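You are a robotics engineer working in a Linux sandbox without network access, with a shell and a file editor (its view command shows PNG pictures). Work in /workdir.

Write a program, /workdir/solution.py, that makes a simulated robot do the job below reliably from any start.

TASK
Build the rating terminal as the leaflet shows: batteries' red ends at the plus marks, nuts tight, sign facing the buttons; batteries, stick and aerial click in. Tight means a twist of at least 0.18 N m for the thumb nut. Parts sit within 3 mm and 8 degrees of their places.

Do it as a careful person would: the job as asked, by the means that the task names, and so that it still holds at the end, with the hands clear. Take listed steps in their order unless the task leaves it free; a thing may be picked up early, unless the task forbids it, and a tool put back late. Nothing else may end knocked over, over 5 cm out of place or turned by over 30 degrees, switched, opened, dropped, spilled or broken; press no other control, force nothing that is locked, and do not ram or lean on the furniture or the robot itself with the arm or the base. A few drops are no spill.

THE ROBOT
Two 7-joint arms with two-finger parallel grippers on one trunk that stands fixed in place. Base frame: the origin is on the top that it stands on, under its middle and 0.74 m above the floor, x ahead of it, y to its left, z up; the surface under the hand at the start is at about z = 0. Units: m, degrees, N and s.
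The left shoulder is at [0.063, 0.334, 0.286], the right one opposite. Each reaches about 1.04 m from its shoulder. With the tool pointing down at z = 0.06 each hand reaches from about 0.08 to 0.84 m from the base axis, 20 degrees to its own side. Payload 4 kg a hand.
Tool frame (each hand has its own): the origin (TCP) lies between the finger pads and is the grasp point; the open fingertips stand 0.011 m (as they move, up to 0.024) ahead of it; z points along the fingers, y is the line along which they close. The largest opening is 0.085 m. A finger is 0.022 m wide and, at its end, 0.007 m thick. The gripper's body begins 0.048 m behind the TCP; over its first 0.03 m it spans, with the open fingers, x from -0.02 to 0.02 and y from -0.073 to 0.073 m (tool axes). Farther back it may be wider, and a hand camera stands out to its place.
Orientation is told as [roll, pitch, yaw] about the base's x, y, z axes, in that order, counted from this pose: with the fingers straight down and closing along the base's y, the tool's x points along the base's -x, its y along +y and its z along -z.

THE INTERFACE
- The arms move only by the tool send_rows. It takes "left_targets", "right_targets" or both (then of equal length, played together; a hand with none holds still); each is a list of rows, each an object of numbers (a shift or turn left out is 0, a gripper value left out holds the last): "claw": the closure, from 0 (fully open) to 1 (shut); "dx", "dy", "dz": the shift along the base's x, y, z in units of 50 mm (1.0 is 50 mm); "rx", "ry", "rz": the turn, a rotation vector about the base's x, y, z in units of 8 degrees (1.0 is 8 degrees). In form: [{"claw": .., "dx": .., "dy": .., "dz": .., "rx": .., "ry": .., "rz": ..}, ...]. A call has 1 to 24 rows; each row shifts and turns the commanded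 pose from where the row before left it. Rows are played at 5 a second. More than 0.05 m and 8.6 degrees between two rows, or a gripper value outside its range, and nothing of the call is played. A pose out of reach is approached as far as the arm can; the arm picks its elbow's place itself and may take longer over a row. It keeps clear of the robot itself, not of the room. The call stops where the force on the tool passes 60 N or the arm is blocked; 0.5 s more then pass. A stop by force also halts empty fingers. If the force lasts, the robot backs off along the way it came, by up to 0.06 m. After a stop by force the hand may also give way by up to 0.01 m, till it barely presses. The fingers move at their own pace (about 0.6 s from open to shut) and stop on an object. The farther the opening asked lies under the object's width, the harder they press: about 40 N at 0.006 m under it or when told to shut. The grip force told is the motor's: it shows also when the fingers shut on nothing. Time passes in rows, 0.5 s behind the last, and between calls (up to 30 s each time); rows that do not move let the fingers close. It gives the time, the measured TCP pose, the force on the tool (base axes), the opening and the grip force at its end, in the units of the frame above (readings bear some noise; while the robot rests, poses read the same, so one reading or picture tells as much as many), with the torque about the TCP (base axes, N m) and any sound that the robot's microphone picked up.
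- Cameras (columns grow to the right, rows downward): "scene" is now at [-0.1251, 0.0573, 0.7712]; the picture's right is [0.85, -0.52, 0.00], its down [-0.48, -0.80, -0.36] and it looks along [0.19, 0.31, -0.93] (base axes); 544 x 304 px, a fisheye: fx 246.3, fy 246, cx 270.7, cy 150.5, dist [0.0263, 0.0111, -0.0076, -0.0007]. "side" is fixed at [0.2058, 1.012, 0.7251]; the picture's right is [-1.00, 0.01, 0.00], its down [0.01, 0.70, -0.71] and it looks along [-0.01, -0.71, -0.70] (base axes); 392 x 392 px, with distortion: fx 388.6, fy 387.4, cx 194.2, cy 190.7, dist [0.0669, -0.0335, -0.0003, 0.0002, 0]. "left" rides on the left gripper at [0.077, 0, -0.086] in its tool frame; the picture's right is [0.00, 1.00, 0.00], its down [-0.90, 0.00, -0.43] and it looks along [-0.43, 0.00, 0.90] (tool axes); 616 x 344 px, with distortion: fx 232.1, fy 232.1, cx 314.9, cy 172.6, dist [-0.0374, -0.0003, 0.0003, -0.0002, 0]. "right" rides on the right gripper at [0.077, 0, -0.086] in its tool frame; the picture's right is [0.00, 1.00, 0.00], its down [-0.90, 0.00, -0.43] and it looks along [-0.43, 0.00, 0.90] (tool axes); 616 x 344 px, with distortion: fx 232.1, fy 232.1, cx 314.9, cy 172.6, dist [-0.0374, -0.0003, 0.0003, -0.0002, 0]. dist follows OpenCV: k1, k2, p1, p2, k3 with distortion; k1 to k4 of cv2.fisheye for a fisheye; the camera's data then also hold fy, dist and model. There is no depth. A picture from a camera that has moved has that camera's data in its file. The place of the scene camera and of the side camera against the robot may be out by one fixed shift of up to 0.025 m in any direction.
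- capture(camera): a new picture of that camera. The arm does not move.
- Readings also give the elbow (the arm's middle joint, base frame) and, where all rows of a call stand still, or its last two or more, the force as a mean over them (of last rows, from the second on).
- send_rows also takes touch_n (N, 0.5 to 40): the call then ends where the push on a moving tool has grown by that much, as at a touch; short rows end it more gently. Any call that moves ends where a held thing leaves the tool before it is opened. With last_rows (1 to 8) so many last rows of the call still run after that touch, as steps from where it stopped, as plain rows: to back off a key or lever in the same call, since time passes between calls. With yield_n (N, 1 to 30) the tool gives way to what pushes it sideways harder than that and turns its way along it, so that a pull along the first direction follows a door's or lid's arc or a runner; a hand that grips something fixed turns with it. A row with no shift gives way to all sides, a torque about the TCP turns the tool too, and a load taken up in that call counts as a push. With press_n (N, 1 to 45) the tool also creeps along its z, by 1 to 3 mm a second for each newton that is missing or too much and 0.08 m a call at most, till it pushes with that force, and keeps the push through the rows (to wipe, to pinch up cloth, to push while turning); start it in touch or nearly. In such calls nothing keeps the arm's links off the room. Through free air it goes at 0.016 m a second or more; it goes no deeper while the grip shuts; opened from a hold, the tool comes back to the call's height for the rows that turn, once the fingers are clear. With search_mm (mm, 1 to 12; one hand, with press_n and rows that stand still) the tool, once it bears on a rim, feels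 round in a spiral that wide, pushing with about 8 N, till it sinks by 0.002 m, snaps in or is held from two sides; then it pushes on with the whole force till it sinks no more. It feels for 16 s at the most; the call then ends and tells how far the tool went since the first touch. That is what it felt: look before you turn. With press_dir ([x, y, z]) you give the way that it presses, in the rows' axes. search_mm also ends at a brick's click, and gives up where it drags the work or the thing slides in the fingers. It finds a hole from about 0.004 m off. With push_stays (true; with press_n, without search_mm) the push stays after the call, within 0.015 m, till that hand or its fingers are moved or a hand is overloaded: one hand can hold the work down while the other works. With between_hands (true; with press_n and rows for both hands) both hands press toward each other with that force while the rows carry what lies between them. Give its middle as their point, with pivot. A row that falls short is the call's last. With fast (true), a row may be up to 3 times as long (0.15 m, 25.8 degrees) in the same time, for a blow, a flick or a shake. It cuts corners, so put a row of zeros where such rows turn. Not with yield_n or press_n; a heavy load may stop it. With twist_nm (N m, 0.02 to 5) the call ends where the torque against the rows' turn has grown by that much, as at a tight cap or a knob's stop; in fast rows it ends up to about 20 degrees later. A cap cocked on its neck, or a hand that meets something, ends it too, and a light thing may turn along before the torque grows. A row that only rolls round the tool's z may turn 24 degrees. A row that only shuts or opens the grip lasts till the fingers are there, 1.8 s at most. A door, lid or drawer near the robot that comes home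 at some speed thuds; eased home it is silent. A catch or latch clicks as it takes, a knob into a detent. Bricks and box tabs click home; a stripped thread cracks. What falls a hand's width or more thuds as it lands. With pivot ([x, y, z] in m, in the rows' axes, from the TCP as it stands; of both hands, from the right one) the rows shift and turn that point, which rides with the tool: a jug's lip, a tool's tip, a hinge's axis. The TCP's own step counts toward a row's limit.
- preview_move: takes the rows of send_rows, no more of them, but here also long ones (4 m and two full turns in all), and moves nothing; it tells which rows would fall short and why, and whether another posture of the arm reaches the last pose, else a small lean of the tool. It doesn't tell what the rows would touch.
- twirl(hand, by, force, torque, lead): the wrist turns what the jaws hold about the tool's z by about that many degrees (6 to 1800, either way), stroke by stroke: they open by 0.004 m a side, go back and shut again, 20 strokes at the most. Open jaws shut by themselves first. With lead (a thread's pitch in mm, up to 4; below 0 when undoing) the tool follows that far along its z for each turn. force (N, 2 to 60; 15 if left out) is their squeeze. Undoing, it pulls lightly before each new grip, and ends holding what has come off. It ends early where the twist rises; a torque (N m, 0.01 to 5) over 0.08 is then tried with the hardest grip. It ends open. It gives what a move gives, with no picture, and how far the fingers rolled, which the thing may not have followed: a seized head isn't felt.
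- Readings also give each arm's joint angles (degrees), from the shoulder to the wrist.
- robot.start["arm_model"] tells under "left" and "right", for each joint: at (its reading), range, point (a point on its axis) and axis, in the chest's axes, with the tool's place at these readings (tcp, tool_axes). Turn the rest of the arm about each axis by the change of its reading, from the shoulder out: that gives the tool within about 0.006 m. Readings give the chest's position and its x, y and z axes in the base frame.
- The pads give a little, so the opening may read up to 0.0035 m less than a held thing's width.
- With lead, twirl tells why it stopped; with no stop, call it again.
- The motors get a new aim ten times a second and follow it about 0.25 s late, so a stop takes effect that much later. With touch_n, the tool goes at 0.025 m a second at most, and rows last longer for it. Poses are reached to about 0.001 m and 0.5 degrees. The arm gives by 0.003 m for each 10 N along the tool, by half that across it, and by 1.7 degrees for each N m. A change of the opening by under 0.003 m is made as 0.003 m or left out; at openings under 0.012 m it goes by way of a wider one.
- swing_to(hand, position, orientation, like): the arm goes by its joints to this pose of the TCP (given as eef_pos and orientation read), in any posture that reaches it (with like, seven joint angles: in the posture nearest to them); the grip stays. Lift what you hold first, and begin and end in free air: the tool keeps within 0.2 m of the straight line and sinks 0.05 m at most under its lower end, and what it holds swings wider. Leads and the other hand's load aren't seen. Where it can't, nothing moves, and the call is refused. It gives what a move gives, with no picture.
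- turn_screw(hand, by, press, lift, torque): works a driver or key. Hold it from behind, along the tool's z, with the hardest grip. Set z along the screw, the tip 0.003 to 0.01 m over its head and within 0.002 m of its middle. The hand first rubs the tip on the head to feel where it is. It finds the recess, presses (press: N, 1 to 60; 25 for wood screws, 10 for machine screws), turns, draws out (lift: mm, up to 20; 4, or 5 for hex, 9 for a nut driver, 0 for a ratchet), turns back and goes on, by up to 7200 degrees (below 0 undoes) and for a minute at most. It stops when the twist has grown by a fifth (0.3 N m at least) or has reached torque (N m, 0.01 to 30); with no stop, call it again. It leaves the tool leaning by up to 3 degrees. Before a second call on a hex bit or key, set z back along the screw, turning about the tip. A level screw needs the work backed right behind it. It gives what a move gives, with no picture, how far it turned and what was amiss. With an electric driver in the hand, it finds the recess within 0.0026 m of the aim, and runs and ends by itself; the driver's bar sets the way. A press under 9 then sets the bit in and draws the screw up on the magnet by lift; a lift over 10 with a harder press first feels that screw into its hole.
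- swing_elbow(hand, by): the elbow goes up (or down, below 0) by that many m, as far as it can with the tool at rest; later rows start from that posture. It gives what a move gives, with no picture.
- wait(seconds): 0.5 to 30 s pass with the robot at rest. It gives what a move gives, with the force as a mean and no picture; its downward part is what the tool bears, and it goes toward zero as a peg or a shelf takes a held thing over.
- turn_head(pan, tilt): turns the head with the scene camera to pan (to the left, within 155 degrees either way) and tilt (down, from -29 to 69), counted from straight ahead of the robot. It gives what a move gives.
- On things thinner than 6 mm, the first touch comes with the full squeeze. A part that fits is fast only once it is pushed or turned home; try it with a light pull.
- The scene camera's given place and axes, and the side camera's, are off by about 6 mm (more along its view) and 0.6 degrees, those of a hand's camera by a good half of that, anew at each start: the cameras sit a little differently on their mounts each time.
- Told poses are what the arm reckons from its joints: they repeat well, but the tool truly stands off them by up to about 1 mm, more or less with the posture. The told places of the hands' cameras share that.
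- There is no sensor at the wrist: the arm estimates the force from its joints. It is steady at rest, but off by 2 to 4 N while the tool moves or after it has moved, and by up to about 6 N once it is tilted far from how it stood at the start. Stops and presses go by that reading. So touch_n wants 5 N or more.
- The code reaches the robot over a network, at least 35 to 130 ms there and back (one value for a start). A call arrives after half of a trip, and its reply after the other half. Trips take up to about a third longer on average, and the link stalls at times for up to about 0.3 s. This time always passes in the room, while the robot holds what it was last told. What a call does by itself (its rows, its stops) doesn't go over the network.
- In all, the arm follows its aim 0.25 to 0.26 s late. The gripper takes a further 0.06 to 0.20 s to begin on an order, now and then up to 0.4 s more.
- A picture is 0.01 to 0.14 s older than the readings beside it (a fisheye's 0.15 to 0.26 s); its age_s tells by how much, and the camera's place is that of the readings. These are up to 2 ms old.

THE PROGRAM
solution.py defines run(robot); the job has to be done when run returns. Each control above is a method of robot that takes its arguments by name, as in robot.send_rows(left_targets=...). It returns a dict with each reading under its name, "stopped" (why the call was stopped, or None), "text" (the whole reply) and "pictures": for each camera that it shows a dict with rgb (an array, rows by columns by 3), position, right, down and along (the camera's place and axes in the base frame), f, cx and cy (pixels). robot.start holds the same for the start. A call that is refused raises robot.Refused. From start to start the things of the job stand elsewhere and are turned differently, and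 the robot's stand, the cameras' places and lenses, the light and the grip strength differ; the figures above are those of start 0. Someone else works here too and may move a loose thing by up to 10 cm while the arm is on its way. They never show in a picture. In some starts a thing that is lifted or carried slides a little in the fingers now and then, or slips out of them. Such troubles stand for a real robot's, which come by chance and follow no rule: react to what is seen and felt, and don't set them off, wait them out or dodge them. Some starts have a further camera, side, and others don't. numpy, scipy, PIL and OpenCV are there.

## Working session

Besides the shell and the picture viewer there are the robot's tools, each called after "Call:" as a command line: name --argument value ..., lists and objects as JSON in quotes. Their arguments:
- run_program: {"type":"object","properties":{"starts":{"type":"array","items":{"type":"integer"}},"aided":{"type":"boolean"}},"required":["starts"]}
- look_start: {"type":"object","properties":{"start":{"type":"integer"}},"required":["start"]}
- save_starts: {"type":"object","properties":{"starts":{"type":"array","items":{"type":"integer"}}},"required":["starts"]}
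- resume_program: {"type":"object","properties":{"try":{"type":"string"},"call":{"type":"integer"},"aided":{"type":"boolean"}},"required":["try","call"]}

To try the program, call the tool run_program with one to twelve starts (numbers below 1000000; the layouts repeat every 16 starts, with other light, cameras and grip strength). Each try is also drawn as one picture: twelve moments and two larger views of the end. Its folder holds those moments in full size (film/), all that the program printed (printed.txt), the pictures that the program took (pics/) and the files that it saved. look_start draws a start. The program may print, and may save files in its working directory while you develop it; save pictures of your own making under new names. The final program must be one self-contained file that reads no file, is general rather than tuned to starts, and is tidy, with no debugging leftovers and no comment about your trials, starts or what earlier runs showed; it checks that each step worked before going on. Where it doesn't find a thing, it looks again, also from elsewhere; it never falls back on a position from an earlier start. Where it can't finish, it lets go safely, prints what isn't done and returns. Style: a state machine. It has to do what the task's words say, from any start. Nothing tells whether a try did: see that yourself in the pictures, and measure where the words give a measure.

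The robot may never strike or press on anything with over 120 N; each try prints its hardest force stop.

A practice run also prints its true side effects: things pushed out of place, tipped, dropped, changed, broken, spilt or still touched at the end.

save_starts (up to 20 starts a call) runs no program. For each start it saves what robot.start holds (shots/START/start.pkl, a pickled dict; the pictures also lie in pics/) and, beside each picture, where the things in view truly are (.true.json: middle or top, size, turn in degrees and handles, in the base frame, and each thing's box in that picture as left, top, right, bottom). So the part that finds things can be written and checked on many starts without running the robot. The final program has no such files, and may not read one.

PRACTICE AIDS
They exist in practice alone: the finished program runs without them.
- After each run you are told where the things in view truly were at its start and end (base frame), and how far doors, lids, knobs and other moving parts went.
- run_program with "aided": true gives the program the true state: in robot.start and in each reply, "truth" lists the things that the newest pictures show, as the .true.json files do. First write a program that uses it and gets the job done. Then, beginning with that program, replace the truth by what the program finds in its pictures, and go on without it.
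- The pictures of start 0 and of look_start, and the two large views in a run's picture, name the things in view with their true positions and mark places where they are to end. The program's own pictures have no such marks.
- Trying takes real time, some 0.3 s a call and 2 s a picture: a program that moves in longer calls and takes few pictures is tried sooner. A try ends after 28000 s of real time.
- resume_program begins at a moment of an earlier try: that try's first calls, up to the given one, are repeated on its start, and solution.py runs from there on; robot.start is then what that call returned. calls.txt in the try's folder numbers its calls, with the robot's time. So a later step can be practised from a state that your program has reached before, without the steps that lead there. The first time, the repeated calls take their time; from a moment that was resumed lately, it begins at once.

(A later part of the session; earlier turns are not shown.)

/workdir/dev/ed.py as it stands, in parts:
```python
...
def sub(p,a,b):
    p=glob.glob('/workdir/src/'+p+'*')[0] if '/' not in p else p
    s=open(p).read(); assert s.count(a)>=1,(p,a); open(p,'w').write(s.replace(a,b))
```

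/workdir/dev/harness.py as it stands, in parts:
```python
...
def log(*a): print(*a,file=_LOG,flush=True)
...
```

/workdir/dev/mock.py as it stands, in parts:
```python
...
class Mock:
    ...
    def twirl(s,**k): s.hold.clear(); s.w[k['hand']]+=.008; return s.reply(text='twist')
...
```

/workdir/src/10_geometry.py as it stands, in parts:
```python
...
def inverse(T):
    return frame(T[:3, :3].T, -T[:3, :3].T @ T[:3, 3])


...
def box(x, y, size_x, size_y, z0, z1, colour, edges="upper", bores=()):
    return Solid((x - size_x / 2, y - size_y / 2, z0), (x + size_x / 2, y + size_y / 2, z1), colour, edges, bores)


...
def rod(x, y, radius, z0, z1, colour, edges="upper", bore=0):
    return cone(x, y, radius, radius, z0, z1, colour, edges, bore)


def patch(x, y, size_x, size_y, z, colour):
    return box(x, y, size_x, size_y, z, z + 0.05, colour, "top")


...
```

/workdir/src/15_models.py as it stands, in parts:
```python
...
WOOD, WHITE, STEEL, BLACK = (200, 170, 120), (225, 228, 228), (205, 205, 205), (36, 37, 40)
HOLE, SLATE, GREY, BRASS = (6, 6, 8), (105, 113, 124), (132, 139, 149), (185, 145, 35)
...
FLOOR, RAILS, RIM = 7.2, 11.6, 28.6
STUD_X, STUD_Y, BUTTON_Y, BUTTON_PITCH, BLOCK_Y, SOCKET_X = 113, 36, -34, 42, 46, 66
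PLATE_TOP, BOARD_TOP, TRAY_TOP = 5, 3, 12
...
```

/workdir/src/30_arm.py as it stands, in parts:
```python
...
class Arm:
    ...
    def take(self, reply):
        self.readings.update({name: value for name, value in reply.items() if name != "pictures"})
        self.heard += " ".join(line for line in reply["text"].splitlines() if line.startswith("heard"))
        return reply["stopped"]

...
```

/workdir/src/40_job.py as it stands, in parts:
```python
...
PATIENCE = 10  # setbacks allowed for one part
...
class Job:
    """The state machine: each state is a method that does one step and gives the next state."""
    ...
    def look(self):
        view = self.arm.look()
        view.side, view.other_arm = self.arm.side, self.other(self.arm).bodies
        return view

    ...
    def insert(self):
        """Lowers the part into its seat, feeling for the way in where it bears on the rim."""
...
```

```bash
cd /workdir && cat src/40_job.py
```

```text
# --------------------------------------------------------------------------- the job

PATIENCE = 10  # setbacks allowed for one part
DETOUR = 7.0  # what putting a part down on the way costs, in the measure of a grasp's cost
ASKEW = slack((1.2, 0.4, 2), (1, 2, 2))  # how far a part may sit from where the fingers took it
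SETTLED = slack((2, 2, 2), (2, 2, 3))


class Job:
    """The state machine: each state is a method that does one step and gives the next state."""

    def __init__(self, robot):
        self.robot = robot
        readings = dict(robot.start)
        self.left, self.right = self.arms = [Arm(robot, readings, side) for side in ("left", "right")]
        self.case, self.tray = Thing("case", CASE_FINDER), Thing("tray", TRAY_FINDER)
        self.parts = parts_list(self.case)
        self.things = [self.tray, self.case] + self.parts
        self.furniture, self.rails = [(TRUNK, np.eye(4))], []
        self.table, self.right_end = np.ones(GRID.shape[:2], bool), -0.38
        self.views, self.arm, self.failed = [], self.right, None
        self.part = self.move = self.goal = self.held = None
        self.misfits = 0

    # ---- what is where

    def bodies(self, *without):
        return self.furniture + [(thing.shape, thing.pose) for thing in self.things if thing.pose is not None and thing not in without]

    def other(self, arm):
        return self.right if arm is self.left else self.left

    def seat(self, thing):
        return self.case.pose @ thing.seat

    def set_case(self, pose):
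        self.case.pose = level(*pose[:2, 3], 0, yaw_of(pose))
        for thing in self.parts:
            if thing.fitted:
                thing.pose = self.seat(thing)

    def look(self):
        view = self.arm.look()
        view.side, view.other_arm = self.arm.side, self.other(self.arm).bodies
        return view

    def search(self, thing, where):
        """Looks for a thing in the latest views: at its place in the tray, if it has one, and then anywhere."""
        evidence = Evidence(self.views, self.bodies(thing))
        if thing.home is not None and self.tray.pose is not None:
            home = self.tray.pose @ thing.home
            pose, merit = thing.finder.confirm(evidence.around(carry(home, thing.shape.middle)), [(home, 1)])
            if merit > 0.35:
                return pose
        return thing.finder.find(evidence, where)

    def relocate(self, thing):
        """Finds a loose part again in the latest views, where it was or near there."""
        thing.last_seen = thing.centre
        thing.pose = thing.finder.near(Evidence(self.views, self.bodies(thing)), thing.pose)
        if thing.pose is None:
            thing.pose = self.search(thing, self.table & (lengths(GRID[..., :2] - thing.last_seen[:2]) < 0.14 + thing.shape.reach))

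    def holding(self):
        width = self.move.hold.width
        return max(width - 4 * MM, 1.2 * MM) < self.arm.width < width + 7 * MM

    def see_held(self, view, leeway):
        """Measures how the part sits in the fingers."""
        if not self.holding():
            raise Setback(f"the {self.part.name} is not in the hand")
        pinch = view.tool @ shift(0, 0, fingertip(self.arm.width) - 6 * MM)
        pose, quality = refit([view], self.part.shape, view.tool @ self.held, self.bodies(self.part), leeway, pinch)
        if quality < 0.35:
            self.misfits = PATIENCE
        else:
            self.held = inverse(view.tool) @ pose

    def in_place(self, thing):
        """Whether the latest views show a part at its seat."""
        seat = self.see_case(self.views, thing.guide, self.bodies(thing.guide)) @ thing.seat
        pose, quality = refit(self.views, thing.shape, seat, self.bodies(thing), SETTLED)
        return quality > 0.55 and lengths(carry(pose, thing.shape.corners) - carry(seat, thing.shape.corners)).max() < 2.8 * MM

    def see_case(self, views, guide, others):
        """Measures where the case is, by the guide; gives its pose as these views have it."""
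        pose, quality = refit(views, guide.shape, guide.pose, others, slack((3, 3, 0.5), (0.2, 0.2, 1.5)))
        if quality < 0.4:
            self.case.last_seen = self.case.centre
            raise Setback("the case is not where it was")
        pose = pose if guide is self.case else pose @ inverse(guide.seat)
        self.set_case(pose)
        return pose

    # ---- moving about

    def parking(self, arm):
        return pointing((0.24, 0.66, 0.33), 240) if arm is self.left else pointing((0.36, max(-0.36, self.right_end + 0.26), 0.33), 190)

    def park(self, arm):
        if apart(arm.aim, self.parking(arm))[0] > 0.02:
            arm.travel(self.parking(arm), self.bodies() + self.other(arm).bodies)

    def use(self, arm):
        """Makes an arm the one at work, and takes the other out of its way."""
        self.arm = self.other(arm)
        self.park(self.arm)
        self.arm = arm

    def go(self, goal, onward=()):
        """Takes the hand to the goal with what it holds."""
        load, carried = np.zeros((0, 4)), []
        if self.held is not None:
            load, carried = self.part.shape.balls(12 * MM), [self.part]
            load[:, :3] = carry(self.held, load[:, :3])
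        self.arm.travel(goal, self.bodies(*carried) + self.other(self.arm).bodies, load, onward)

    def go_to_any(self, poses):
        """Takes the hand to the first of the poses that it reaches with ease; tells whether there was one."""
        strains, balls = self.arm.strain(poses), hand_balls(round(self.arm.width, 3))
        easiest = (poses[k] for k in np.argsort(strains.round(1), kind="stable") if strains[k] < np.inf)
        for pose in itertools.islice((pose for pose in easiest if clearance([pose], balls, self.bodies(), 0.02) >= 0.02), 4):
            with contextlib.suppress(NoWay):
                self.go(pose)
                return True
        return False

    def view_from(self, point, far, bearing):
        """A picture of a point, with the hand about that far from it and turned by about bearing from the arm's line."""
        away = unit((point - self.arm.shoulder) * (1, 1, 0))
        yaw = np.degrees(np.arctan2(away[1], away[0])) + 180 + bearing
        poses = [moved(pointing(point, yaw + turned, pitch) @ shift(0.02, 0, -far - more), out * away)
                 for turned in (0, 30, -30) for more in (0, 0.04) for pitch in (0, -15, 15) for out in (0, -0.05, 0.05, -0.1, 0.1)]
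        return [self.look()] if self.go_to_any(poses) else []

    def look_over(self, point, far):
        """Two pictures of a point from different sides."""
        if self.held is None:
            poses = [pointing(point + far * EZ, yaw) for yaw in range(0, 360, 45)]
            self.use(min(self.arms, key=lambda arm: min(arm.strain(poses).min(), 9) + 0.5 * (arm is not self.arm)))
        twist = np.random.uniform(-30, 30)
        self.views = [view for bearing in (-45, 45) for view in self.view_from(point, far, bearing + twist)]

    def look_everywhere(self, stray):
        """Pictures of the whole table from both hands; the places they are taken from stray by up to that much."""
        self.views = []
        for arm, places in ((self.right, [(0.33, 0.06), (0.2, -0.02), (0.33, -0.12), (0.33, -0.34)]),
                            (self.left, [(0.33, 0.66), (0.33, 0.45), (0.33, 0.24), (0.18, 0.16)])):
            self.use(arm)
            arm.grip(FULL_OPENING)
            for place in places:
                if place[1] < -0.3 and self.case.pose is None:
                    self.right_end = table_ends(Evidence(self.views, self.furniture))[0]
                x, y = np.array(place) + np.random.uniform(-stray, stray, 2)
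                spot, yaw = (x, max(y, self.right_end + 0.26), 0.3), 180 + np.random.uniform(-stray, stray) * 700
                if self.go_to_any([pointing(spot, yaw, pitch) for pitch in (12, 0, 25)][:3 if stray else 1]):
                    self.views.append(self.look())

    def placing(self, height):
        """The tool's pose that has the held part that high above its goal."""
        return moved(self.goal @ self.move.place.spin @ inverse(self.held), height * EZ)

    def short(self):
        """How far the held part stands above its goal."""
        return self.arm.pose[2, 3] - self.placing(0)[2, 3]

    def plan(self):
        """The part's next move: to its seat, or to a place from where that is easier."""
        thing = self.part
        bodies, whim = self.bodies(thing), 0.7 * thing.tries
        kind, arms, source = thing.kind, self.arms, None
        if self.held is None:
            source = Grasps(kind, thing.pose, arms, bodies, whim)
        else:
            kind, arms = dataclasses.replace(kind, holds=[Hold(inverse(self.held), self.move.hold.width, 0)]), [self.arm]
        move = best_move(source, Grasps(kind, self.seat(thing), arms, bodies, whim, True)) if self.misfits < 3 else None
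        limit = np.inf if move is None else move.cost - DETOUR
        if limit > 1:
            target = Grasps(thing.kind, self.seat(thing), self.arms, bodies, whim, True)
            for pose in resting_places(kind, bodies + self.rails, self.table, thing.centre):
                first = best_move(source, Grasps(kind, pose, arms, bodies, whim), limit)
                if first is not None:
                    second = best_move(Grasps(thing.kind, pose, self.arms, bodies, whim), target, limit - first.cost)
                    cost = first.cost + (second.cost if second else 100 - angle(pose[:3, 2], thing.pose[:3, 2]) / 3)
                    if cost < limit:
                        move, limit = first, cost
        if move is None:
            raise Setback(f"no grasp takes the {thing.name} further")
        return move

    # ---- the states: getting to know the table

    def rise(self):
        for arm in self.arms:
            x, _, z = arm.pose[:3, 3]
            arm.line(moved(arm.aim, (min(0, 0.42 - x), 0, 0.34 - z)), 0.045)
        return self.survey

    def survey(self):
        """Finds the table's ends, the large things and the leaflet."""
        self.look_everywhere(0.05 * bool(self.case.tries))
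        self.right_end, left_end = table_ends(Evidence(self.views, self.furniture))
        self.table = (GRID[..., 1] > self.right_end + 0.01) & (GRID[..., 1] < left_end - 0.01)
        self.furniture[1:] = [(WALL, shift(0, self.right_end, 0))]
        for thing in self.things:
            if isinstance(thing.finder, Flat):
                thing.pose = self.search(thing, self.table)
        leaflet = find_leaflet(Evidence(self.views, self.bodies()), self.table)
        self.furniture += [] if leaflet is None else [(LEAFLET, leaflet)]
        if self.case.pose is None:
            raise Setback("the case was not found")
        return self.calibrate

    def calibrate(self):
        """Finds how each camera sits on its hand, from views of the case all round."""
        for arm in self.arms:
            self.use(arm)
            views = []
            for bearing, opening in ((-120, 0.085), (-40, 0.03), (40, 0.06), (120, 0.015)):
                arm.grip(opening)
                views += self.view_from(self.case.pose[:3, 3], 0.14, bearing)
            if len(views) < 2:
                raise Setback("the case could not be viewed")
            arm.mount, pose = calibrate(views, CASE, self.case.pose, self.furniture)
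            if arm is self.left:
                self.set_case(pose)
            arm.offset = arm.offset + self.case.pose[:3, 3] - pose[:3, 3]
            for view in self.views + views:
                if view.side == arm.side:
                    view.mount, view.offset = arm.mount, arm.offset
        self.read_marks(views)
        return self.find_parts

    def read_marks(self, views):
        """Turns each battery's seat so that its red end lies at the bay's plus mark."""
        spots = np.array([(x, y, 0) for x in range(-3, 4) for y in range(-3, 4)]) * MM
        for battery in self.parts[:len(BAYS)]:
            redness = 0
            for side, view in itertools.product(SIDES, views):
                pixels = view.project(carry(self.case.pose, spots + (battery.seat[0, 3] + side * MARK_X * MM, MARK_Y * MM, FLOOR * MM)))
                colours = view.sample(pixels[None])[0]
                redness += side * np.clip(colours[:, 0] - colours[:, 1], 0, None) @ view.inside(pixels, 1)
            battery.seat = frame(turn(EY, np.copysign(90, redness))[:3, :3], battery.seat[:3, 3])

    def find_parts(self):
        for thing in self.things:
            if isinstance(thing.finder, Flat) and thing.pose is not None and thing is not self.case:
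                thing.pose = thing.finder.refine(Evidence(self.views, self.bodies(thing)), thing.pose)[0]
                if thing.kind is not None:
                    self.rails.append((RAILS_AROUND, shift(*thing.centre[:2], 0)))
        for thing in sorted(self.parts, key=lambda thing: (thing.home is None, "button" not in thing.name)):
            if thing.pose is None:
                thing.pose = self.search(thing, self.table)
        return self.choose

    # ---- the states: one part after the other

    def choose(self):
        self.part = next((thing for thing in self.parts if not thing.fitted), None)
        self.misfits = 0
        if self.part is None:
            return self.finish
        return self.seek if self.part.pose is None else self.approach

    def seek(self):
        """Looks for a part that is missing: around where it was, and failing that all over the table."""
        thing = self.part
        spot, thing.last_seen = thing.last_seen, None
        if spot is None:
            self.look_everywhere(0.05)
        else:
            self.look_over(spot * (1, 1, 0), 0.22)
        thing.pose = self.search(thing, self.table) if self.views else None
        if thing.pose is None:
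            raise Setback(f"the {thing.name} was not found")
        return self.approach

    def approach(self):
        """Looks at the part from beside and from above its grasp, until the grasp holds good."""
        thing, self.move = self.part, self.plan()
        for _ in range(3):
            grasp, centre = self.move.pick, thing.centre
            self.use(self.move.arm)
            self.arm.grip(max(grasp.opening, 0.04))
            asides = [backed(grasp.tool, 0.1) @ shift(x, side * y, 0) for x, y in ((0, 0.08), (-0.03, 0.05)) for side in SIDES]
            self.views = [self.look()] if self.go_to_any(asides) else []
            self.go(backed(grasp.tool, HOVER))
            self.views.append(self.look())
            for other in self.parts:
                if other is thing or (thing.tries and not other.fitted and other.pose is not None and length(other.centre - centre) < 0.1):
                    self.relocate(other)
            if thing.pose is None:
                return self.seek
            self.move = self.plan()
            if length(thing.centre - centre) < 0.02 and self.move.arm is self.arm:
                break
        return self.pick

    def pick(self):
        thing, grasp = self.part, self.move.pick
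        self.use(self.move.arm)
        arm = self.arm
        arm.grip(grasp.opening)
        self.go(backed(grasp.tool, HOVER), [grasp.tool])
        arm.line(backed(grasp.tool, 0.035))
        if arm.feel(grasp.tool, 5 * MM, 9) and apart(arm.pose, grasp.tool)[0] > 2 * MM:
            raise Setback(f"the fingers met something on the way to the {thing.name}")
        arm.grip(0)
        self.held = inverse(self.move.hold.tool)
        self.see_held(self.look(), slack((2.5, 0.4, 0.5), (1, 1, 2)))
        arm.line(moved(arm.aim, 0.02 * EZ), 7 * MM)
        arm.line(moved(arm.aim, 0.03 * EZ))
        return self.bring

    def bring(self):
        """Carries the part to just above its seat, or above a resting place."""
        view = self.look()
        self.see_held(view, ASKEW)
        self.part.pose = view.tool @ self.held
        self.move = self.plan()
        self.goal = self.move.goal
        self.go(self.placing(self.part.kind.depth + 0.025), [self.placing(0)])
        return self.align if np.allclose(self.goal, self.seat(self.part)) else self.set_down

    def set_down(self):
        self.see_held(self.look(), ASKEW)
        self.arm.line(self.placing(0.018))
        self.arm.feel(self.placing(-8 * MM), 2 * MM, 6)
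        self.let_go(self.move.place.opening)
        return self.choose

    def align(self):
        """Lines the part up with its seat, both seen in the same picture."""
        thing = self.part
        for height in (9 * MM, 3 * MM, 3 * MM):
            view = self.look()
            self.see_held(view, ASKEW)
            if self.misfits >= 3:
                raise Setback(f"the {thing.name} sits badly in the hand")
            others = self.bodies(thing, thing.guide) + [(thing.shape, view.tool @ self.held)]
            self.goal = self.see_case([view], thing.guide, others) @ thing.seat
            pose = self.placing(thing.kind.depth + height)
            aside = length((pose - self.arm.aim)[:2, 3])
            if aside > 4 * MM:
                self.arm.line(moved(pose, max(0, self.arm.aim[2, 3] - pose[2, 3]) * EZ))
            self.arm.line(pose, 8 * MM)
            if height < 5 * MM and aside < MM:
                break
        return self.insert

    def insert(self):
        """Lowers the part into its seat, feeling for the way in where it bears on the rim."""
        arm, kind = self.arm, self.part.kind
        arm.heard = ""
        arm.feel(self.placing(-4 * MM), 1.5 * MM, 6)
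        if kind.screws:
            return self.tighten
        if self.short() > 0.6 * kind.depth and kind is not BATTERY_KIND:
            arm.press(10, 3, search_mm=4)
        for newtons in (25, 36, 45):
            if kind.clicks and not arm.heard:
                arm.press(newtons)
        arm.ease()
        strayed = length((arm.pose - self.placing(0))[:2, 3]) > 5 * MM
        if not arm.heard and (strayed or not -2.5 * MM < self.short() < (2.5 * MM if kind.clicks else kind.depth - 3 * MM)):
            self.misfits += 1
            raise Setback(f"the {self.part.name} did not go in")
        return self.release

    def tighten(self):
        arm = self.arm
        for _ in range(4):
            reply = self.robot.twirl(hand=arm.side, by=1440, force=25, torque=0.3, lead=1.0)
            arm.take(reply)
            if "turned" not in reply["text"]:
                break
        arm.aim = arm.pose
        return self.release

    def let_go(self, opening):
        self.part.pose, self.held = self.arm.pose @ self.held, None
        self.arm.grip(opening)
        self.arm.line(backed(self.arm.aim, HOVER), 0.02)

    def release(self):
        """Lets go, and looks whether the part sits in its place."""
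        thing = self.part
        self.let_go(self.move.place.opening)
        self.views = [self.look()]
        if not self.in_place(thing):
            self.look_over(thing.centre, 0.13)
            if not self.in_place(thing):
                raise Setback(f"the {thing.name} is not in its place")
        thing.fitted, thing.pose = True, self.seat(thing)
        return self.choose

    # ---- the states: setbacks and the end

    def recover(self):
        """Gets the hand clear after a setback, and takes the work up again."""
        arm, thing = self.arm, self.part
        arm.ease()
        if self.held is not None:
            arm.take(self.robot.wait(seconds=1))
            if not self.holding():
                thing.pose, thing.last_seen, self.held = None, arm.pose[:3, 3], None
                arm.grip(arm.width + 8 * MM)
        if arm.pose[2, 3] < 0.16:
            arm.play(between(arm.aim, backed(arm.aim, 0.04), 0.01))
        if thing is None:
            return self.survey
        if self.case.last_seen is not None:
            return self.find_case
        return self.choose if self.held is None else self.bring

    def find_case(self):
        """Looks for the case around where it was, by its face plate once that is on."""
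        self.look_over(self.case.last_seen, 0.22)
        guide = next((thing for thing in self.parts if thing.fitted and thing.kind is PLATE_KIND), self.case)
        loose = [(thing.shape, thing.pose) for thing in self.things
                 if thing.pose is not None and not thing.fitted and thing not in (self.case, self.part)]
        pose = guide.finder.find(Evidence(self.views, self.furniture + loose), self.table) if self.views else None
        if pose is None:
            raise Setback("the case was not found")
        self.set_case(pose)
        self.case.last_seen = None
        return self.choose if self.held is None else self.bring

    def finish(self):
        """Puts down what is still held, takes the hands clear and tells what is not done."""
        with contextlib.suppress(Setback, self.robot.Refused):
            if self.held is not None:
                self.arm.feel(moved(self.arm.aim, -self.arm.aim[2, 3] * EZ), 5 * MM, 6)
                self.let_go(self.arm.width + 8 * MM)
            for arm in (self.arm, self.other(self.arm)):
                self.park(arm)
        undone = [thing.name for thing in self.parts if not thing.fitted]
        print(f"Not done: {', '.join(undone)} ({self.failed})." if undone else "The terminal is built.")

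    def step(self, state):
        try:
            return state()
        except (Setback, self.robot.Refused) as setback:
            self.failed, thing = setback, self.part or self.case
            thing.tries += 1
            return self.recover if thing.tries <= PATIENCE else self.finish


def run(robot):
    job = Job(robot)
    state = job.rise
    while state is not None:
        state = job.step(state)
```

```bash
cd /workdir && cat dev/harness.py dev/mk.sh dev/lg.sh dev/ed.py dev/st.py dev/dims.py; ls runs
```

```text
# ======================= dev harness (not part of the final program)
import pickle, sys, types, io, os, glob, time
_G=globals(); _m=types.ModuleType('sol'); _m.__dict__.update(_G); sys.modules['sol']=_m
for _v in list(_G.values()):
    if isinstance(_v,type) and _v.__module__==__name__: _v.__module__='sol'
np.set_printoptions(precision=2,suppress=True,linewidth=200)
_LOG=open('log.txt','w')
def log(*a): print(*a,file=_LOG,flush=True)
def _consts():
    c={}
    for k,v in _G.items():
        if isinstance(v,(Shape,Flat,Small,Kind)): c[k]=v
    return c
class _Spy:
    def __init__(s,r): s._r=r; s.start=r.start; s.Refused=r.Refused; s.n=0; s.t=r.start['time']; s.last=None; s.truth=r.start.get('truth')
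    def __getattr__(s,name):
        def f(**k):
            s.n+=1
            try: r=getattr(s._r,name)(**k)
            except s.Refused as e: log('   REFUSED',name,e); raise
            s.t=r.get('time',s.t)
            if r.get('truth'): s.truth=r['truth']
            if name=='capture': s.last=s.n; return r
            extra=[l for l in r['text'].split('\n') if l and not l.startswith(('left joints','right joints','left_','right_','chest','head','time','truth','every row'))]
            extra=[l.split(';')[0].replace('the force on the tool changed by as much as was asked','TOUCH') if 'as was asked' in l else l for l in extra]
            opt={a:b for a,b in k.items() if not a.endswith('targets') and a!='press_dir'}
            h=k.get('hand') or ('left' if 'left_targets' in k else 'right')
            rows=k.get(h+'_targets',[]); claw=rows and 'claw' in rows[-1]
            if name=='preview_move':
                if extra: log(f'   #{s.n} preview',extra)
            elif extra or (opt and _STATE!='pick') or (claw and rows[-1]['claw']>.99) or VERBOSE:
                log(f'   #{s.n} {s.t} {h[0]} {name if name!="send_rows" else len(rows)}',opt,'z',round(r[h+'_eef_pos'][2]*1e3,1),'F',r[h+'_wrist_force'],*([np.array(r[h+'_eef_pos'][:2])*1e3,'M',r[h+'_torque']] if VERBOSE else []),'w',r[h+'_grip_width'],r[h+'_grasp_force'],*extra,*([r[h+'_joint angles']] if VERBOSE else []))
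            return r
        return f
def _save(job,state):
    if state.__name__ not in SAVE: return
    ids={id(v):k for k,v in _consts().items()}; ids[id(job.robot)]='ROBOT'
    class P(pickle.Pickler):
        def persistent_id(s,o): return ids.get(id(o))
    os.makedirs('states',exist_ok=True)
    tones={id(v):v.__dict__.pop('tones',None) for v in job.views}
    for v in job.views: v.rgb=v.rgb.astype(np.uint8)
    P(open(f'states/{job.robot.n:04d}_{state.__name__}.pkl','wb')).dump((job,state.__name__,job.robot.n))
    for v in job.views:
        v.rgb=v.rgb.astype(np.float32)
        if tones[id(v)] is not None: v.tones=tones[id(v)]
def _load(path,robot):
    c=dict(_consts(),ROBOT=robot)
    class U(pickle.Unpickler):
        def persistent_load(s,k): return c[k]
        def find_class(s,m,n): return _G[n] if n in _G and m=='sol' else super().find_class(m,n)
    job,name,n=U(open(path,'rb')).load()
    for v in job.views: v.rgb=v.rgb.astype(np.float32)
    return job,name,n
SAVE=('survey','calibrate','find_parts','choose','pick','align','insert','tighten','release','finish','inspect','recover')
_fit=fit; _refit=refit; _SPY=None; _STATE=''
def refit(views,shape,T,others,leeway,about=None):
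    T2,q=_refit(views,shape,T,others,leeway,about)
    A=about if about is not None else frame(None,carry(T,shape.middle)); d=to_twist(inverse(A)@T2@inverse(T)@A)
    if _SPY: log(f'     fit#{_SPY.last} {"held" if about is not None else "seat" if leeway is SETTLED else "guide"} q={q:.2f} d',np.round(d[:3]*1e3,1),np.round(np.degrees(d[3:]),1))
    return T2,q
def _truth(job,t):
    if t is None or t.pose is None: return ''
    c=carry(t.pose,t.shape.middle); s=f'{c*1e3} tip{angle(t.pose[:3,2],EZ):.0f}'
    tr=job.robot.truth
    if tr:
        x=min(tr,key=lambda x:length(c-x['centre'])); s+=f' | {x["name"]} {np.round((x["centre"]-c)*1e3,1)} t{x["tilt"]}'
    return s
def run(robot):
    global _SPY,_STATE
    _SPY=spy=_Spy(robot)
    if RESUME and robot.start['time']>0:
        job,name,spy.n=_load(RESUME,spy); state=getattr(job,name); job.left.readings.update({k:v for k,v in robot.start.items() if k!='pictures'})
        fresh=parts_list(job.case)
        for k,v in Job(spy).__dict__.items(): job.__dict__.setdefault(k,v)
        for t in job.things: t.__dict__.setdefault('last_seen',None)
        if job.arm is None: job.arm=job.right
        for a,b in zip(job.parts,fresh):
            a.kind,a.finder,a.shape,a.home=b.kind,b.finder,b.shape,b.home; a.seat[:3,3]=b.seat[:3,3]
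    else:
        job=Job(spy); state=job.rise
    while state is not None:
        _STATE=state.__name__; _save(job,state); t0=time.process_time()
        if STOP(job,state): break
        if _STATE not in('choose','bring','align'): log(f'[{spy.n} t={spy.t}] {_STATE}',job.part.name if job.part and _STATE in('approach','seek') else '',_truth(job,job.part) if _STATE in('pick',) else '',f'short {job.short()*1e3:.1f}' if _STATE in('insert','release','tighten') and job.held is not None else '')
        if _STATE=='pick': m=job.move; log('     move',m.arm.side,'seat' if np.allclose(m.goal,job.seat(job.part)) else f'STAGE {m.goal[:3,3]*1e3}',f'cost {m.cost:.1f} tilt {angle(m.pick.tool[:3,2],-EZ):.0f},{angle(m.place.tool[:3,2],-EZ):.0f} open {m.pick.opening*1e3:.0f},{m.place.opening*1e3:.0f}',np.array(m.arm.postures([m.place.tool])).ravel())
        f0=job.failed; state=job.step(state)
        if job.failed is not f0: log('  !! SETBACK',job.failed)
        if _STATE=='find_parts':
            for t in job.things: log('    ',t.name,_truth(job,t))
        if _STATE=='calibrate':
            for a in job.arms: d=to_twist(inverse(NOMINAL_MOUNT)@a.mount); log('    ',a.side,d[:3]*1e3,np.degrees(d[3:]),a.offset*1e3)
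        if time.process_time()-t0>4: log(f'     cpu {time.process_time()-t0:.0f}')
    print('fitted',sum(t.fitted for t in job.parts),'time',spy.t)
#!/bin/bash
# usage: mk.sh [RESUME path] [STOP expr] [VERBOSE]
cd /workdir; cat src/[0-4]*.py dev/harness.py > solution.py
R=${1:+$(realpath $1)}
echo "RESUME='$R'; VERBOSE=${3:-0}; STOP=lambda job,state: ${2:-False}" >> solution.py
[ -n "$EXTRA" ] && cat $EXTRA >> solution.py
python -m py_compile solution.py && rm -rf __pycache__
#!/bin/bash
# compact log of a run: lg.sh 019 [start]
cat /workdir/runs/$1_start${2:-*}/log.txt | sed 's/the \(left\|right\) tool went since the first touch//; s/stopped in row [0-9]* (\(left\|right\) hand)//; s/, or is held from two sides.*//; s/  */ /g' | tr -d "{}'" | cut -c1-${W:-200}
import glob
def sub(p,a,b):
    p=glob.glob('/workdir/src/'+p+'*')[0] if '/' not in p else p
    s=open(p).read(); assert s.count(a)>=1,(p,a); open(p,'w').write(s.replace(a,b))
# load a saved state offline:  job=load('runs/012_start0', 74)
import glob,sys,os
_cwd=os.getcwd(); os.makedirs('/tmp/st',exist_ok=True); os.chdir('/tmp/st'); __name__='dev'
for f in sorted(glob.glob('/workdir/src/*.py'))+['/workdir/dev/harness.py']: exec(compile(open(f).read(),f,'exec'))
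os.chdir('/workdir'); sys.path.insert(0,'dev'); from mont import mont
import json
fit=_fit
def load(run,n,name=''):
    job=_load(sorted(glob.glob(f'{glob.glob("runs/"+run+"*")[0]}/states/{n:04d}_{name}*'))[-1],None)[0]
    for a,b in zip(job.parts,parts_list(job.case)): a.kind,a.finder,a.shape,a.home=b.kind,b.finder,b.shape,b.home; a.seat[:3,3]=b.seat[:3,3]
    return job
def picfile(run,n):
    d=glob.glob("runs/"+run+"*")[0]; caps=[int(l.split()[0]) for l in open(d+'/calls.txt') if 'capture' in l]
    fs=sorted((f for f in glob.glob(d+'/pics/*.png') if not os.path.basename(f).startswith('000_')),key=lambda f:int(os.path.basename(f).split('_')[0]))
    return fs[caps.index(n)-len(caps)]
def pic(run,n,job,w=None):
    f=picfile(run,n); p=json.load(open(f[:-3]+'json')); p['rgb']=cv2.imread(f)[:,:,::-1].copy()
    a=job.left if 'left' in f else job.right; v=View(p,a.mount,a.width if w is None else w,a.offset); return v
def overlay(v,items,others=(),s=3,size=None,centre=None):
    im=cv2.resize(np.clip(v.rgb,0,255).astype(np.uint8)[:,:,::-1],None,fx=s,fy=s,interpolation=cv2.INTER_CUBIC).copy()
    for (sh,T),col in zip(items,[(255,0,255),(0,255,0),(255,255,0),(0,255,255)]*9):
        e=Edges(v,sh,T,[b for b in list(others)+list(items) if b[1] is not T]+v.hiding)
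        for p in v.project(carry(T,e.points)): cv2.circle(im,tuple(np.round((p*s+(s-1)/2)*8).astype(int)),7,col,-1,cv2.LINE_AA,3)
    if size:
        c=v.project(carry(items[0][1],items[0][0].middle) if centre is None else centre)*s; im=cv2.getRectSubPix(im,(size*s,size*s),(float(round(c[0])),float(round(c[1]))))
    return im
exec(open('/workdir/dev/st.py').read())
def dims(groups,par,free,spans=(5,4,3,2,2,1.5,1.5,1.5),ts=slack(.25,.035),psig=1.0):
    """groups: [build(par)->Shape, views, T, others, leeway]"""
    par=dict(par); p0=dict(par); nf=len(free); T0=[g[2] for g in groups]; Ts=list(T0); n=nf+6*len(groups)
    for span in spans:
        H=np.zeros((n,n)); b=np.zeros(n); st=[]
        for gi,(build,views,_,others,lee) in enumerate(groups):
            sh=build(par); shs=[build({**par,k:par[k]+1e-3}) for k in free]; T=Ts[gi]; about=frame(None,carry(T0[gi],sh.middle)); idx=np.r_[:nf,nf+6*gi:nf+6*gi+6]; tal=0
            for v in views:
                e=Edges(v,sh,T,others+v.hiding); e.seek(T,span)
                if len(e.points)<4: continue
                eye=carry(inverse(T),v.eye); sp=2.0 ** np.round(np.log2(length(eye - sh.middle) * sh.reach ** 0.33 * 0.032)); P0=sh.outline(eye,sp)[0]; S=e.slopes(T,T)[:,:3]; cols=[]
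                for s2 in shs:
                    P=s2.outline(eye,sp)[0]; cols.append(((P[e.index]-e.points)*S).sum(1)/1e-3 if len(P)==len(P0) else 0*S[:,0])
                m=e.misses(T); w=1.0*e.strength*np.maximum(1-(m/(.6*span+.3))**2,0)**2
                J=np.column_stack([e.slopes(T,v.tool)]+cols+[e.slopes(T,about),m]); G=J.T@(J*w[:,None])
                G=(G[6:,6:]-G[6:,:6]@np.linalg.solve(G[:6,:6]+np.diag(ts**-2.),G[:6,6:]))[:-1]
                H[np.ix_(idx,idx)]+=G[:,:-1]; b[idx]+=G[:,-1]; tal=tal+e.tally(T)
            st.append(tal[0]/tal[1]); k=idx[nf:]; H[k,k]+=lee**-2.; b[k]+=to_twist(inverse(about)@T@inverse(T0[gi])@about)/lee**2
        for i,k in enumerate(free): H[i,i]+=psig**-2; b[i]+=(par[k]-p0[k])/psig**2
        d=-np.linalg.solve(H,b); C=np.sqrt(np.diag(np.linalg.inv(H)))
        for i,k in enumerate(free): par[k]+=d[i]
        for gi,g in enumerate(groups):
            about=frame(None,carry(T0[gi],g[0](par).middle)); Ts[gi]=about@from_twist(d[nf+6*gi:nf+6*gi+6])@inverse(about)@Ts[gi]
    print('q',np.round(st,2),' '.join(f'{k}={par[k]:.2f}({C[i]:.2f})' for i,k in enumerate(free)))
    return par,Ts
def states(run,name): return [int(os.path.basename(f)[:4]) for f in sorted(glob.glob(glob.glob('runs/'+run+'*')[0]+f'/states/*_{name}.pkl'))]
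def caps(run): return [int(l.split()[0]) for l in open(glob.glob('runs/'+run+'*')[0]+'/calls.txt') if 'capture' in l]
def nextcap(run,n): return min(c for c in caps(run) if c>n)
002_start13
003_start0
004_start0
005_start0
006_start0
007_start0
008_start0
009_start16
009_start22
010_start33
010_start34
010_start35
010_start36
010_start37
010_start39
010_start40
011_start0
012_start0
013_start0
014_start0
015_start0
016_start0
017_start0
018_start0
019_start0
```

```bash
cd /workdir && cat > /tmp/e.py <<'E'
import sys; sys.path.insert(0,'dev')
from ed import sub
sub('15','BLOCK_Y, SOCKET_X = 113, 36, -34, 42, 46, 66','BLOCK_Y, SOCKET_X = 113, 36, -34, 42, 46, 67')
sub('15','FLOOR, RAILS, RIM = 7.2, 11.6, 28.6','FLOOR, RAILS, RIM, PLATE_SEAT = 7.2, 11.6, 28.6, 30')
sub('15','PLATE_TOP, BOARD_TOP, TRAY_TOP = 5, 3, 12','PLATE_TOP, BOARD_TOP, TRAY_TOP = 3.8, 3, 12')
sub('15','''box(0, BLOCK_Y, 82, 18, PLATE_TOP, 20, WHITE), patch(0, BLOCK_Y, 71, 4.7, 20, BLACK),
              box(-SOCKET_X, BLOCK_Y, 22, 14, PLATE_TOP, 18, (50, 50, 50), "all"), patch(-SOCKET_X, BLOCK_Y, 12.7, 5.3, 18, HOLE),
              rod(SOCKET_X, BLOCK_Y, 5, PLATE_TOP, 11, BRASS, "all"), rod(SOCKET_X, BLOCK_Y, 2.8, 11, 18, BRASS)]''','''box(0, BLOCK_Y, 82, 18, PLATE_TOP, 19.8, WHITE), patch(0, BLOCK_Y, 70.6, 4.6, 19.8, BLACK),
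              box(-SOCKET_X, BLOCK_Y, 21.6, 13.6, PLATE_TOP, 16.2, (50, 50, 50), "all"), patch(-SOCKET_X, BLOCK_Y, 12.7, 5.3, 16.2, HOLE),
              rod(SOCKET_X, BLOCK_Y, 6.1, PLATE_TOP, 7.8, BRASS, "all"), rod(SOCKET_X, BLOCK_Y, 2.55, 7.8, 14.8, BRASS)]''')
sub('15','-10, 30, 8, PLATE_TOP','-10, 29.7, 7.6, PLATE_TOP')
sub('35','case, 0, 0, RIM)\n    top = RIM + PLATE_TOP','case, 0, 0, PLATE_SEAT)\n    top = PLATE_SEAT + PLATE_TOP')
sub('35','-SOCKET_X, BLOCK_Y, top + 4,','-SOCKET_X, BLOCK_Y, top + 3.5,')
sub('35','SOCKET_X, BLOCK_Y, top + 6,','SOCKET_X, BLOCK_Y, top + 4,')
sub('40','''        if quality < 0.35:
            self.misfits = PATIENCE
        else:
            self.held = inverse(view.tool) @ pose''','''        if quality > 0.25:
            self.held = inverse(view.tool) @ pose''')
E
python /tmp/e.py
cat > /tmp/x1.py <<'E'
def _t(self):
    arm=self.arm
    for k in range(4):
        r=self.robot.twirl(hand=arm.side, by=540, force=25, torque=0.25, lead=1.0)
        log(r['text']); arm.take(r); self.look()
    return None
_t.__name__='tighten'
Job.tighten=_t
E
EXTRA=/tmp/x1.py dev/mk.sh runs/019_start0/states/0434_tighten.pkl False 1; tail -5 runs/019_start0/calls.txt
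```

```text
430 504.7 s capture
431 506.2 s send_rows
432 506.4 s capture
433 507.8 s send_rows
434 510.2 s send_rows
```

Call:
resume_program --try "019_start0" --call 434 --aided true

```text
start 0: the program ran to its end; ended at 687 s after 8 calls; force stops 0; side effects: none; picture: runs/020_start0/film.png
truly, at the start (base frame, m): terminal case middle [0.303, 0.271, 0.022], turned -71.0 degrees; switch board middle [0.373, 0.579, 0.02], turned -92.0 degrees; face plate middle [0.183, 0.601, 0.024], turned -153.0 degrees; one-star button middle [0.114, -0.076, 0.015], turned -27.0 degrees; two-star button middle [0.145, 0.188, 0.015], turned 175.0 degrees; three-star button middle [0.215, -0.125, 0.02], turned -90.0 degrees; four-star button middle [0.087, 0.032, 0.015], turned 72.0 degrees; five-star button middle [0.215, -0.025, 0.02], turned -90.0 degrees; counter sign middle [0.38, -0.025, 0.05], turned -90.0 degrees; battery middle [0.138, 0.246, 0.007], turned -24.0 degrees; battery middle [0.397, 0.06, 0.019], turned 98.0 degrees; battery middle [0.194, -0.188, 0.007], turned -90.0 degrees; thumb nut middle [0.281, 0.02, 0.019], turned -9.0 degrees; thumb nut middle [0.296, -0.053, 0.019], turned -127.0 degrees; memory stick middle [0.37, 0.065, 0.025], turned -90.0 degrees; aerial middle [0.37, -0.115, 0.052], turned -90.0 degrees
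truly, at the end (base frame, m): terminal case middle [0.303, 0.271, 0.022], turned -71.0 degrees; switch board middle [0.271, 0.26, 0.018], turned -71.0 degrees; face plate middle [0.303, 0.27, 0.04], turned -71.0 degrees; one-star button middle [0.244, 0.34, 0.032], turned 74.0 degrees; two-star button middle [0.126, 0.165, 0.015], turned 172.0 degrees; three-star button middle [0.271, 0.261, 0.032], turned -41.0 degrees; four-star button middle [0.285, 0.221, 0.032], turned 153.0 degrees; five-star button middle [0.298, 0.181, 0.032], turned -69.0 degrees; counter sign middle [0.38, -0.025, 0.05], turned -90.0 degrees; thumb nut middle [0.281, 0.02, 0.019], turned -9.0 degrees; thumb nut middle [0.301, 0.39, 0.041], turned -109.0 degrees; memory stick middle [0.37, 0.065, 0.025], turned -90.0 degrees; aerial middle [0.37, -0.115, 0.052], turned -90.0 degrees; plate rest middle [0.288, 0.581, 0.007], turned -92.0 degrees; leaflet middle [0.556, 0.175, 0.133], turned -82.0 degrees; parts holder middle [0.295, -0.025, 0.015], turned -90.0 degrees
fitted 10 time 686.7
```

```bash
cd /workdir && cut -c1-600 runs/020_start0/log.txt; cat runs/020_start0/calls.txt | tail -9; ls runs/020_start0 runs/020_start0/pics | tail -20
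```

```text
[434 t=512.6] tighten   short 1.4
   #435 548.5 l twirl {'hand': 'left', 'by': 540, 'force': 25, 'torque': 0.25, 'lead': 1.0} z 61.9 F [-2.2, -0.6, 1.0] [301.4 390.4] M [-0.09, -0.31, 0.09] w 0.0355 0.0 fingers rolled: 540.0 strokes: 4 [-57.0, 37.4, -58.5, 139.9, 62.0, 35.2, 168.5]
time: 548.5
left_eef_pos: [0.3014, 0.3904, 0.0619]
left_orientation: [-0.4, -0.4, -40.8]
left_wrist_force: [-2.2, -0.6, 1.0]
left_mean force: [-2.17, -0.48, 0.59]
left_torque: [-0.09, -0.31, 0.09]
left_grip_width: 0.0355
left_grasp_force: 0.0
left_joint angles: [-57.0, 37.4, -58.5, 139.9, 62.0, 35.2, 168.5]
left_elbow: [0.1899, 0.545, 0.6231]
right_eef_pos: [0.3616, -0.2795, 0.3322]
right_orientation: [-0.3, 0.0, -170.0]
right_wrist_force: [0.9, -0.3, -0.1]
right_mean force: [1.15, -0.05, 0.02]
right_torque: [-0.08, 0.02, -0.13]
right_grip_width: 0.0403
right_grasp_force: 0.1
right_joint angles: [51.6, -1.8, 41.8, 103.2, 0.9, 78.1, 0.0]
right_elbow: [0.06, -0.3411, 0.707]
chest position: [0.0001, -0.0, 0.2858]
chest axes: [[1.0, 0.0, 0.0], [0.0, 1.0, 0.0], [0.0, 0.0, 1.0]]
head pan, tilt: [58.6, 68.8]
fingers rolled: 540.0
strokes: 4
   #437 593.9 l twirl {'hand': 'left', 'by': 540, 'force': 25, 'torque': 0.25, 'lead': 1.0} z 61.0 F [-2.1, -1.1, 0.9] [301.2 390. ] M [0.06, -0.34, 0.04] w 0.0355 0.0 fingers rolled: 540.0 strokes: 4 [-57.9, 39.5, -61.3, 139.8, 64.0, 38.0, 165.9]
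time: 593.9
left_eef_pos: [0.3012, 0.39, 0.061]
left_orientation: [-0.4, -0.1, -41.1]
left_wrist_force: [-2.1, -1.1, 0.9]
left_mean force: [-1.89, -0.94, 0.03]
left_torque: [0.06, -0.34, 0.04]
left_grip_width: 0.0355
left_grasp_force: 0.0
left_joint angles: [-57.9, 39.5, -61.3, 139.8, 64.0, 38.0, 165.9]
left_elbow: [0.192, 0.5572, 0.6141]
right_eef_pos: [0.3616, -0.2796, 0.3322]
right_orientation: [-0.3, 0.0, -170.0]
right_wrist_force: [1.4, -0.1, -0.1]
right_mean force: [1.34, -0.05, -0.19]
right_torque: [-0.11, 0.07, -0.13]
right_grip_width: 0.0403
right_grasp_force: 0.0
right_joint angles: [51.5, -1.8, 41.8, 103.2, 0.9, 78.1, 0.0]
right_elbow: [0.06, -0.3411, 0.707]
chest position: [0.0001, -0.0, 0.2858]
chest axes: [[1.0, 0.0, 0.0], [0.0, 1.0, 0.0], [0.0, 0.0, 1.0]]
head pan, tilt: [58.6, 68.8]
fingers rolled: 540.0
strokes: 4
   #439 639.2 l twirl {'hand': 'left', 'by': 540, 'force': 25, 'torque': 0.25, 'lead': 1.0} z 59.4 F [-1.4, -2.1, -0.4] [301.3 390. ] M [0.22, -0.29, 0.11] w 0.036 0.0 fingers rolled: 540.0 strokes: 4 [-57.7, 39.6, -61.0, 140.2, 65.4, 37.4, 165.0]
time: 639.2
left_eef_pos: [0.3013, 0.39, 0.0594]
left_orientation: [-0.1, -0.4, -41.5]
left_wrist_force: [-1.4, -2.1, -0.4]
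left_mean force: [-1.55, -2.13, -0.29]
left_torque: [0.22, -0.29, 0.11]
left_grip_width: 0.036
left_grasp_force: 0.0
left_joint angles: [-57.7, 39.6, -61.0, 140.2, 65.4, 37.4, 165.0]
left_elbow: [0.1939, 0.558, 0.6139]
right_eef_pos: [0.3616, -0.2796, 0.3322]
right_orientation: [-0.3, 0.0, -170.0]
right_wrist_force: [1.5, 0.3, -0.1]
right_mean force: [1.47, 0.31, -0.09]
right_torque: [-0.15, 0.09, -0.14]
right_grip_width: 0.0403
right_grasp_force: 0.1
right_joint angles: [51.5, -1.8, 41.7, 103.2, 0.9, 78.1, 0.0]
right_elbow: [0.06, -0.3411, 0.707]
chest position: [0.0001, -0.0, 0.2858]
chest axes: [[1.0, 0.0, 0.0], [0.0, 1.0, 0.0], [0.0, 0.0, 1.0]]
head pan, tilt: [58.6, 68.8]
fingers rolled: 540.0
strokes: 4
   #441 686.7 l twirl {'hand': 'left', 'by': 540, 'force': 25, 'torque': 0.25, 'lead': 1.0} z 58.0 F [0.2, -1.1, 1.2] [301.1 389.9] M [0.09, -0.13, 0.29] w 0.036 0.1 fingers rolled: 540.0 strokes: 4 [-56.6, 39.5, -60.2, 140.2, 65.5, 37.4, 164.8]
time: 686.7
left_eef_pos: [0.3011, 0.3899, 0.058]
left_orientation: [0.0, 0.1, -41.7]
left_wrist_force: [0.2, -1.1, 1.2]
left_mean force: [-0.02, -1.11, 1.27]
left_torque: [0.09, -0.13, 0.29]
left_grip_width: 0.036
left_grasp_force: 0.1
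left_joint angles: [-56.6, 39.5, -60.2, 140.2, 65.5, 37.4, 164.8]
left_elbow: [0.1979, 0.555, 0.6139]
right_eef_pos: [0.3615, -0.2796, 0.3322]
right_orientation: [-0.3, 0.0, -170.0]
right_wrist_force: [1.2, 0.3, 0.0]
right_mean force: [1.35, 0.47, -0.05]
right_torque: [-0.15, 0.07, -0.11]
right_grip_width: 0.0403
right_grasp_force: 0.0
right_joint angles: [51.4, -1.8, 41.7, 103.2, 0.9, 78.1, 0.0]
right_elbow: [0.06, -0.3411, 0.707]
chest position: [0.0001, -0.0, 0.2858]
chest axes: [[1.0, 0.0, 0.0], [0.0, 1.0, 0.0], [0.0, 0.0, 1.0]]
head pan, tilt: [58.6, 68.8]
fingers rolled: 540.0
strokes: 4
434 512.6 s send_rows
435 548.5 s twirl
436 548.7 s capture
437 593.9 s twirl
438 594.0 s capture
439 639.2 s twirl
440 639.4 s capture
441 686.7 s twirl
442 686.8 s capture
runs/020_start0:
calls.txt
film
film.png
log.txt
pics
printed.txt
solution.py
states

runs/020_start0/pics:
488_left.json
488_left.png
491_left.json
491_left.png
494_left.json
494_left.png
497_left.json
497_left.png
```

```bash
cd /workdir && cat > /tmp/x1.py <<'E'
def _t(self):
    arm=self.arm
    for k in range(4):
        r=self.robot.twirl(hand=arm.side, by=270, force=25, torque=0.25, lead=1.0)
        arm.take(r); self.look(); log(r['stopped'],[x for x in self.robot.truth if 'nut' in x['name']])
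    return None
_t.__name__='tighten'
Job.tighten=_t
E
EXTRA=/tmp/x1.py dev/mk.sh runs/019_start0/states/0434_tighten.pkl False 1
```

```text
(no output)
```

Call:
resume_program --try "020_start0" --call 442 --aided true

```text
start 0: the program ran to its end; ended at 743 s after 8 calls; force stops 0; side effects: none; picture: runs/021_start0/film.png
truly, at the start (base frame, m): terminal case middle [0.303, 0.271, 0.022], turned -71.0 degrees; switch board middle [0.373, 0.579, 0.02], turned -92.0 degrees; face plate middle [0.183, 0.601, 0.024], turned -153.0 degrees; one-star button middle [0.114, -0.076, 0.015], turned -27.0 degrees; two-star button middle [0.145, 0.188, 0.015], turned 175.0 degrees; three-star button middle [0.215, -0.125, 0.02], turned -90.0 degrees; four-star button middle [0.087, 0.032, 0.015], turned 72.0 degrees; five-star button middle [0.215, -0.025, 0.02], turned -90.0 degrees; counter sign middle [0.38, -0.025, 0.05], turned -90.0 degrees; battery middle [0.138, 0.246, 0.007], turned -24.0 degrees; battery middle [0.397, 0.06, 0.019], turned 98.0 degrees; battery middle [0.194, -0.188, 0.007], turned -90.0 degrees; thumb nut middle [0.281, 0.02, 0.019], turned -9.0 degrees; thumb nut middle [0.296, -0.053, 0.019], turned -127.0 degrees; memory stick middle [0.37, 0.065, 0.025], turned -90.0 degrees; aerial middle [0.37, -0.115, 0.052], turned -90.0 degrees
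truly, at the end (base frame, m): terminal case middle [0.303, 0.271, 0.022], turned -71.0 degrees; switch board middle [0.271, 0.26, 0.018], turned -71.0 degrees; face plate middle [0.303, 0.27, 0.04], turned -71.0 degrees; one-star button middle [0.244, 0.34, 0.032], turned 74.0 degrees; two-star button middle [0.128, 0.168, 0.015], turned 172.0 degrees; three-star button middle [0.271, 0.26, 0.032], turned -41.0 degrees; four-star button middle [0.285, 0.221, 0.032], turned 153.0 degrees; five-star button middle [0.298, 0.181, 0.032], turned -69.0 degrees; counter sign middle [0.38, -0.025, 0.05], turned -90.0 degrees; thumb nut middle [0.281, 0.02, 0.019], turned -9.0 degrees; thumb nut middle [0.3, 0.39, 0.041], turned -131.0 degrees; memory stick middle [0.37, 0.065, 0.025], turned -90.0 degrees; aerial middle [0.37, -0.115, 0.052], turned -90.0 degrees; plate rest middle [0.288, 0.581, 0.007], turned -92.0 degrees; leaflet middle [0.556, 0.175, 0.133], turned -82.0 degrees; parts holder middle [0.295, -0.025, 0.015], turned -90.0 degrees
fitted 10 time 742.7
```

```bash
cd /workdir && cut -c1-700 runs/021_start0/log.txt
```

```text
[434 t=686.8] tighten   short -2.8
   #435 708.0 l twirl {'hand': 'left', 'by': 270, 'force': 25, 'torque': 0.25, 'lead': 1.0} z 58.2 F [-1.9, -0.6, 1.2] [301.  389.7] M [0.04, -0.3, 0.28] w 0.036 0.0 fingers rolled: 11.0 strokes: 2 stopped: the twist at the wrist rose to the torque asked for [-27.6, 24.9, -17.4, 141.2, 26.7, 16.6, 43.9]
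the twist at the wrist rose to the torque asked for [{'name': 'thumb nut', 'centre': [0.281, 0.02, 0.019], 'size': [0.026, 0.026, 0.014], 'yaw': -9.0, 'tilt': 3, 'foot_top_z': [0.011, 0.027]}, {'name': 'thumb nut', 'centre': [0.301, 0.39, 0.041], 'size': [0.026, 0.026, 0.014], 'yaw': -126.0, 'tilt': 0, 'foot_top_z': [0.034, 0.048]}]
   #437 719.6 l twirl {'hand': 'left', 'by': 270, 'force': 25, 'torque': 0.25, 'lead': 1.0} z 58.2 F [-1.3, -1.9, -0.6] [300.9 389.9] M [0.14, -0.25, 0.04] w 0.036 0.0 fingers rolled: 0.0 strokes: 2 stopped: the twist at the wrist rose to the torque asked for [-27.8, 24.9, -17.5, 141.2, 26.8, 16.6, 44.2]
the twist at the wrist rose to the torque asked for [{'name': 'thumb nut', 'centre': [0.281, 0.02, 0.019], 'size': [0.026, 0.026, 0.014], 'yaw': -9.0, 'tilt': 3, 'foot_top_z': [0.011, 0.027]}, {'name': 'thumb nut', 'centre': [0.3, 0.39, 0.041], 'size': [0.026, 0.026, 0.014], 'yaw': -127.0, 'tilt': 0, 'foot_top_z': [0.034, 0.048]}]
   #439 731.4 l twirl {'hand': 'left', 'by': 270, 'force': 25, 'torque': 0.25, 'lead': 1.0} z 58.2 F [-1.3, -1.0, 0.0] [300.8 390.1] M [-0.04, -0.26, 0.16] w 0.036 0.0 fingers rolled: 1.0 strokes: 2 stopped: the twist at the wrist rose to the torque asked for [-28.7, 25.1, -18.7, 141.2, 28.6, 16.8, 47.2]
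the twist at the wrist rose to the torque asked for [{'name': 'thumb nut', 'centre': [0.281, 0.02, 0.019], 'size': [0.026, 0.026, 0.014], 'yaw': -9.0, 'tilt': 3, 'foot_top_z': [0.011, 0.027]}, {'name': 'thumb nut', 'centre': [0.3, 0.39, 0.041], 'size': [0.026, 0.026, 0.014], 'yaw': -131.0, 'tilt': 0, 'foot_top_z': [0.034, 0.048]}]
   #441 742.7 l twirl {'hand': 'left', 'by': 270, 'force': 25, 'torque': 0.25, 'lead': 1.0} z 58.1 F [-0.7, -1.4, -0.7] [300.8 390.2] M [0.07, -0.12, 0.14] w 0.036 0.1 fingers rolled: 1.0 strokes: 2 stopped: the twist at the wrist rose to the torque asked for [-28.9, 25.1, -18.8, 141.2, 28.6, 16.8, 47.4]
the twist at the wrist rose to the torque asked for [{'name': 'thumb nut', 'centre': [0.281, 0.02, 0.019], 'size': [0.026, 0.026, 0.014], 'yaw': -9.0, 'tilt': 3, 'foot_top_z': [0.011, 0.027]}, {'name': 'thumb nut', 'centre': [0.3, 0.39, 0.041], 'size': [0.026, 0.026, 0.014], 'yaw': -131.0, 'tilt': 0, 'foot_top_z': [0.034, 0.048]}]
```

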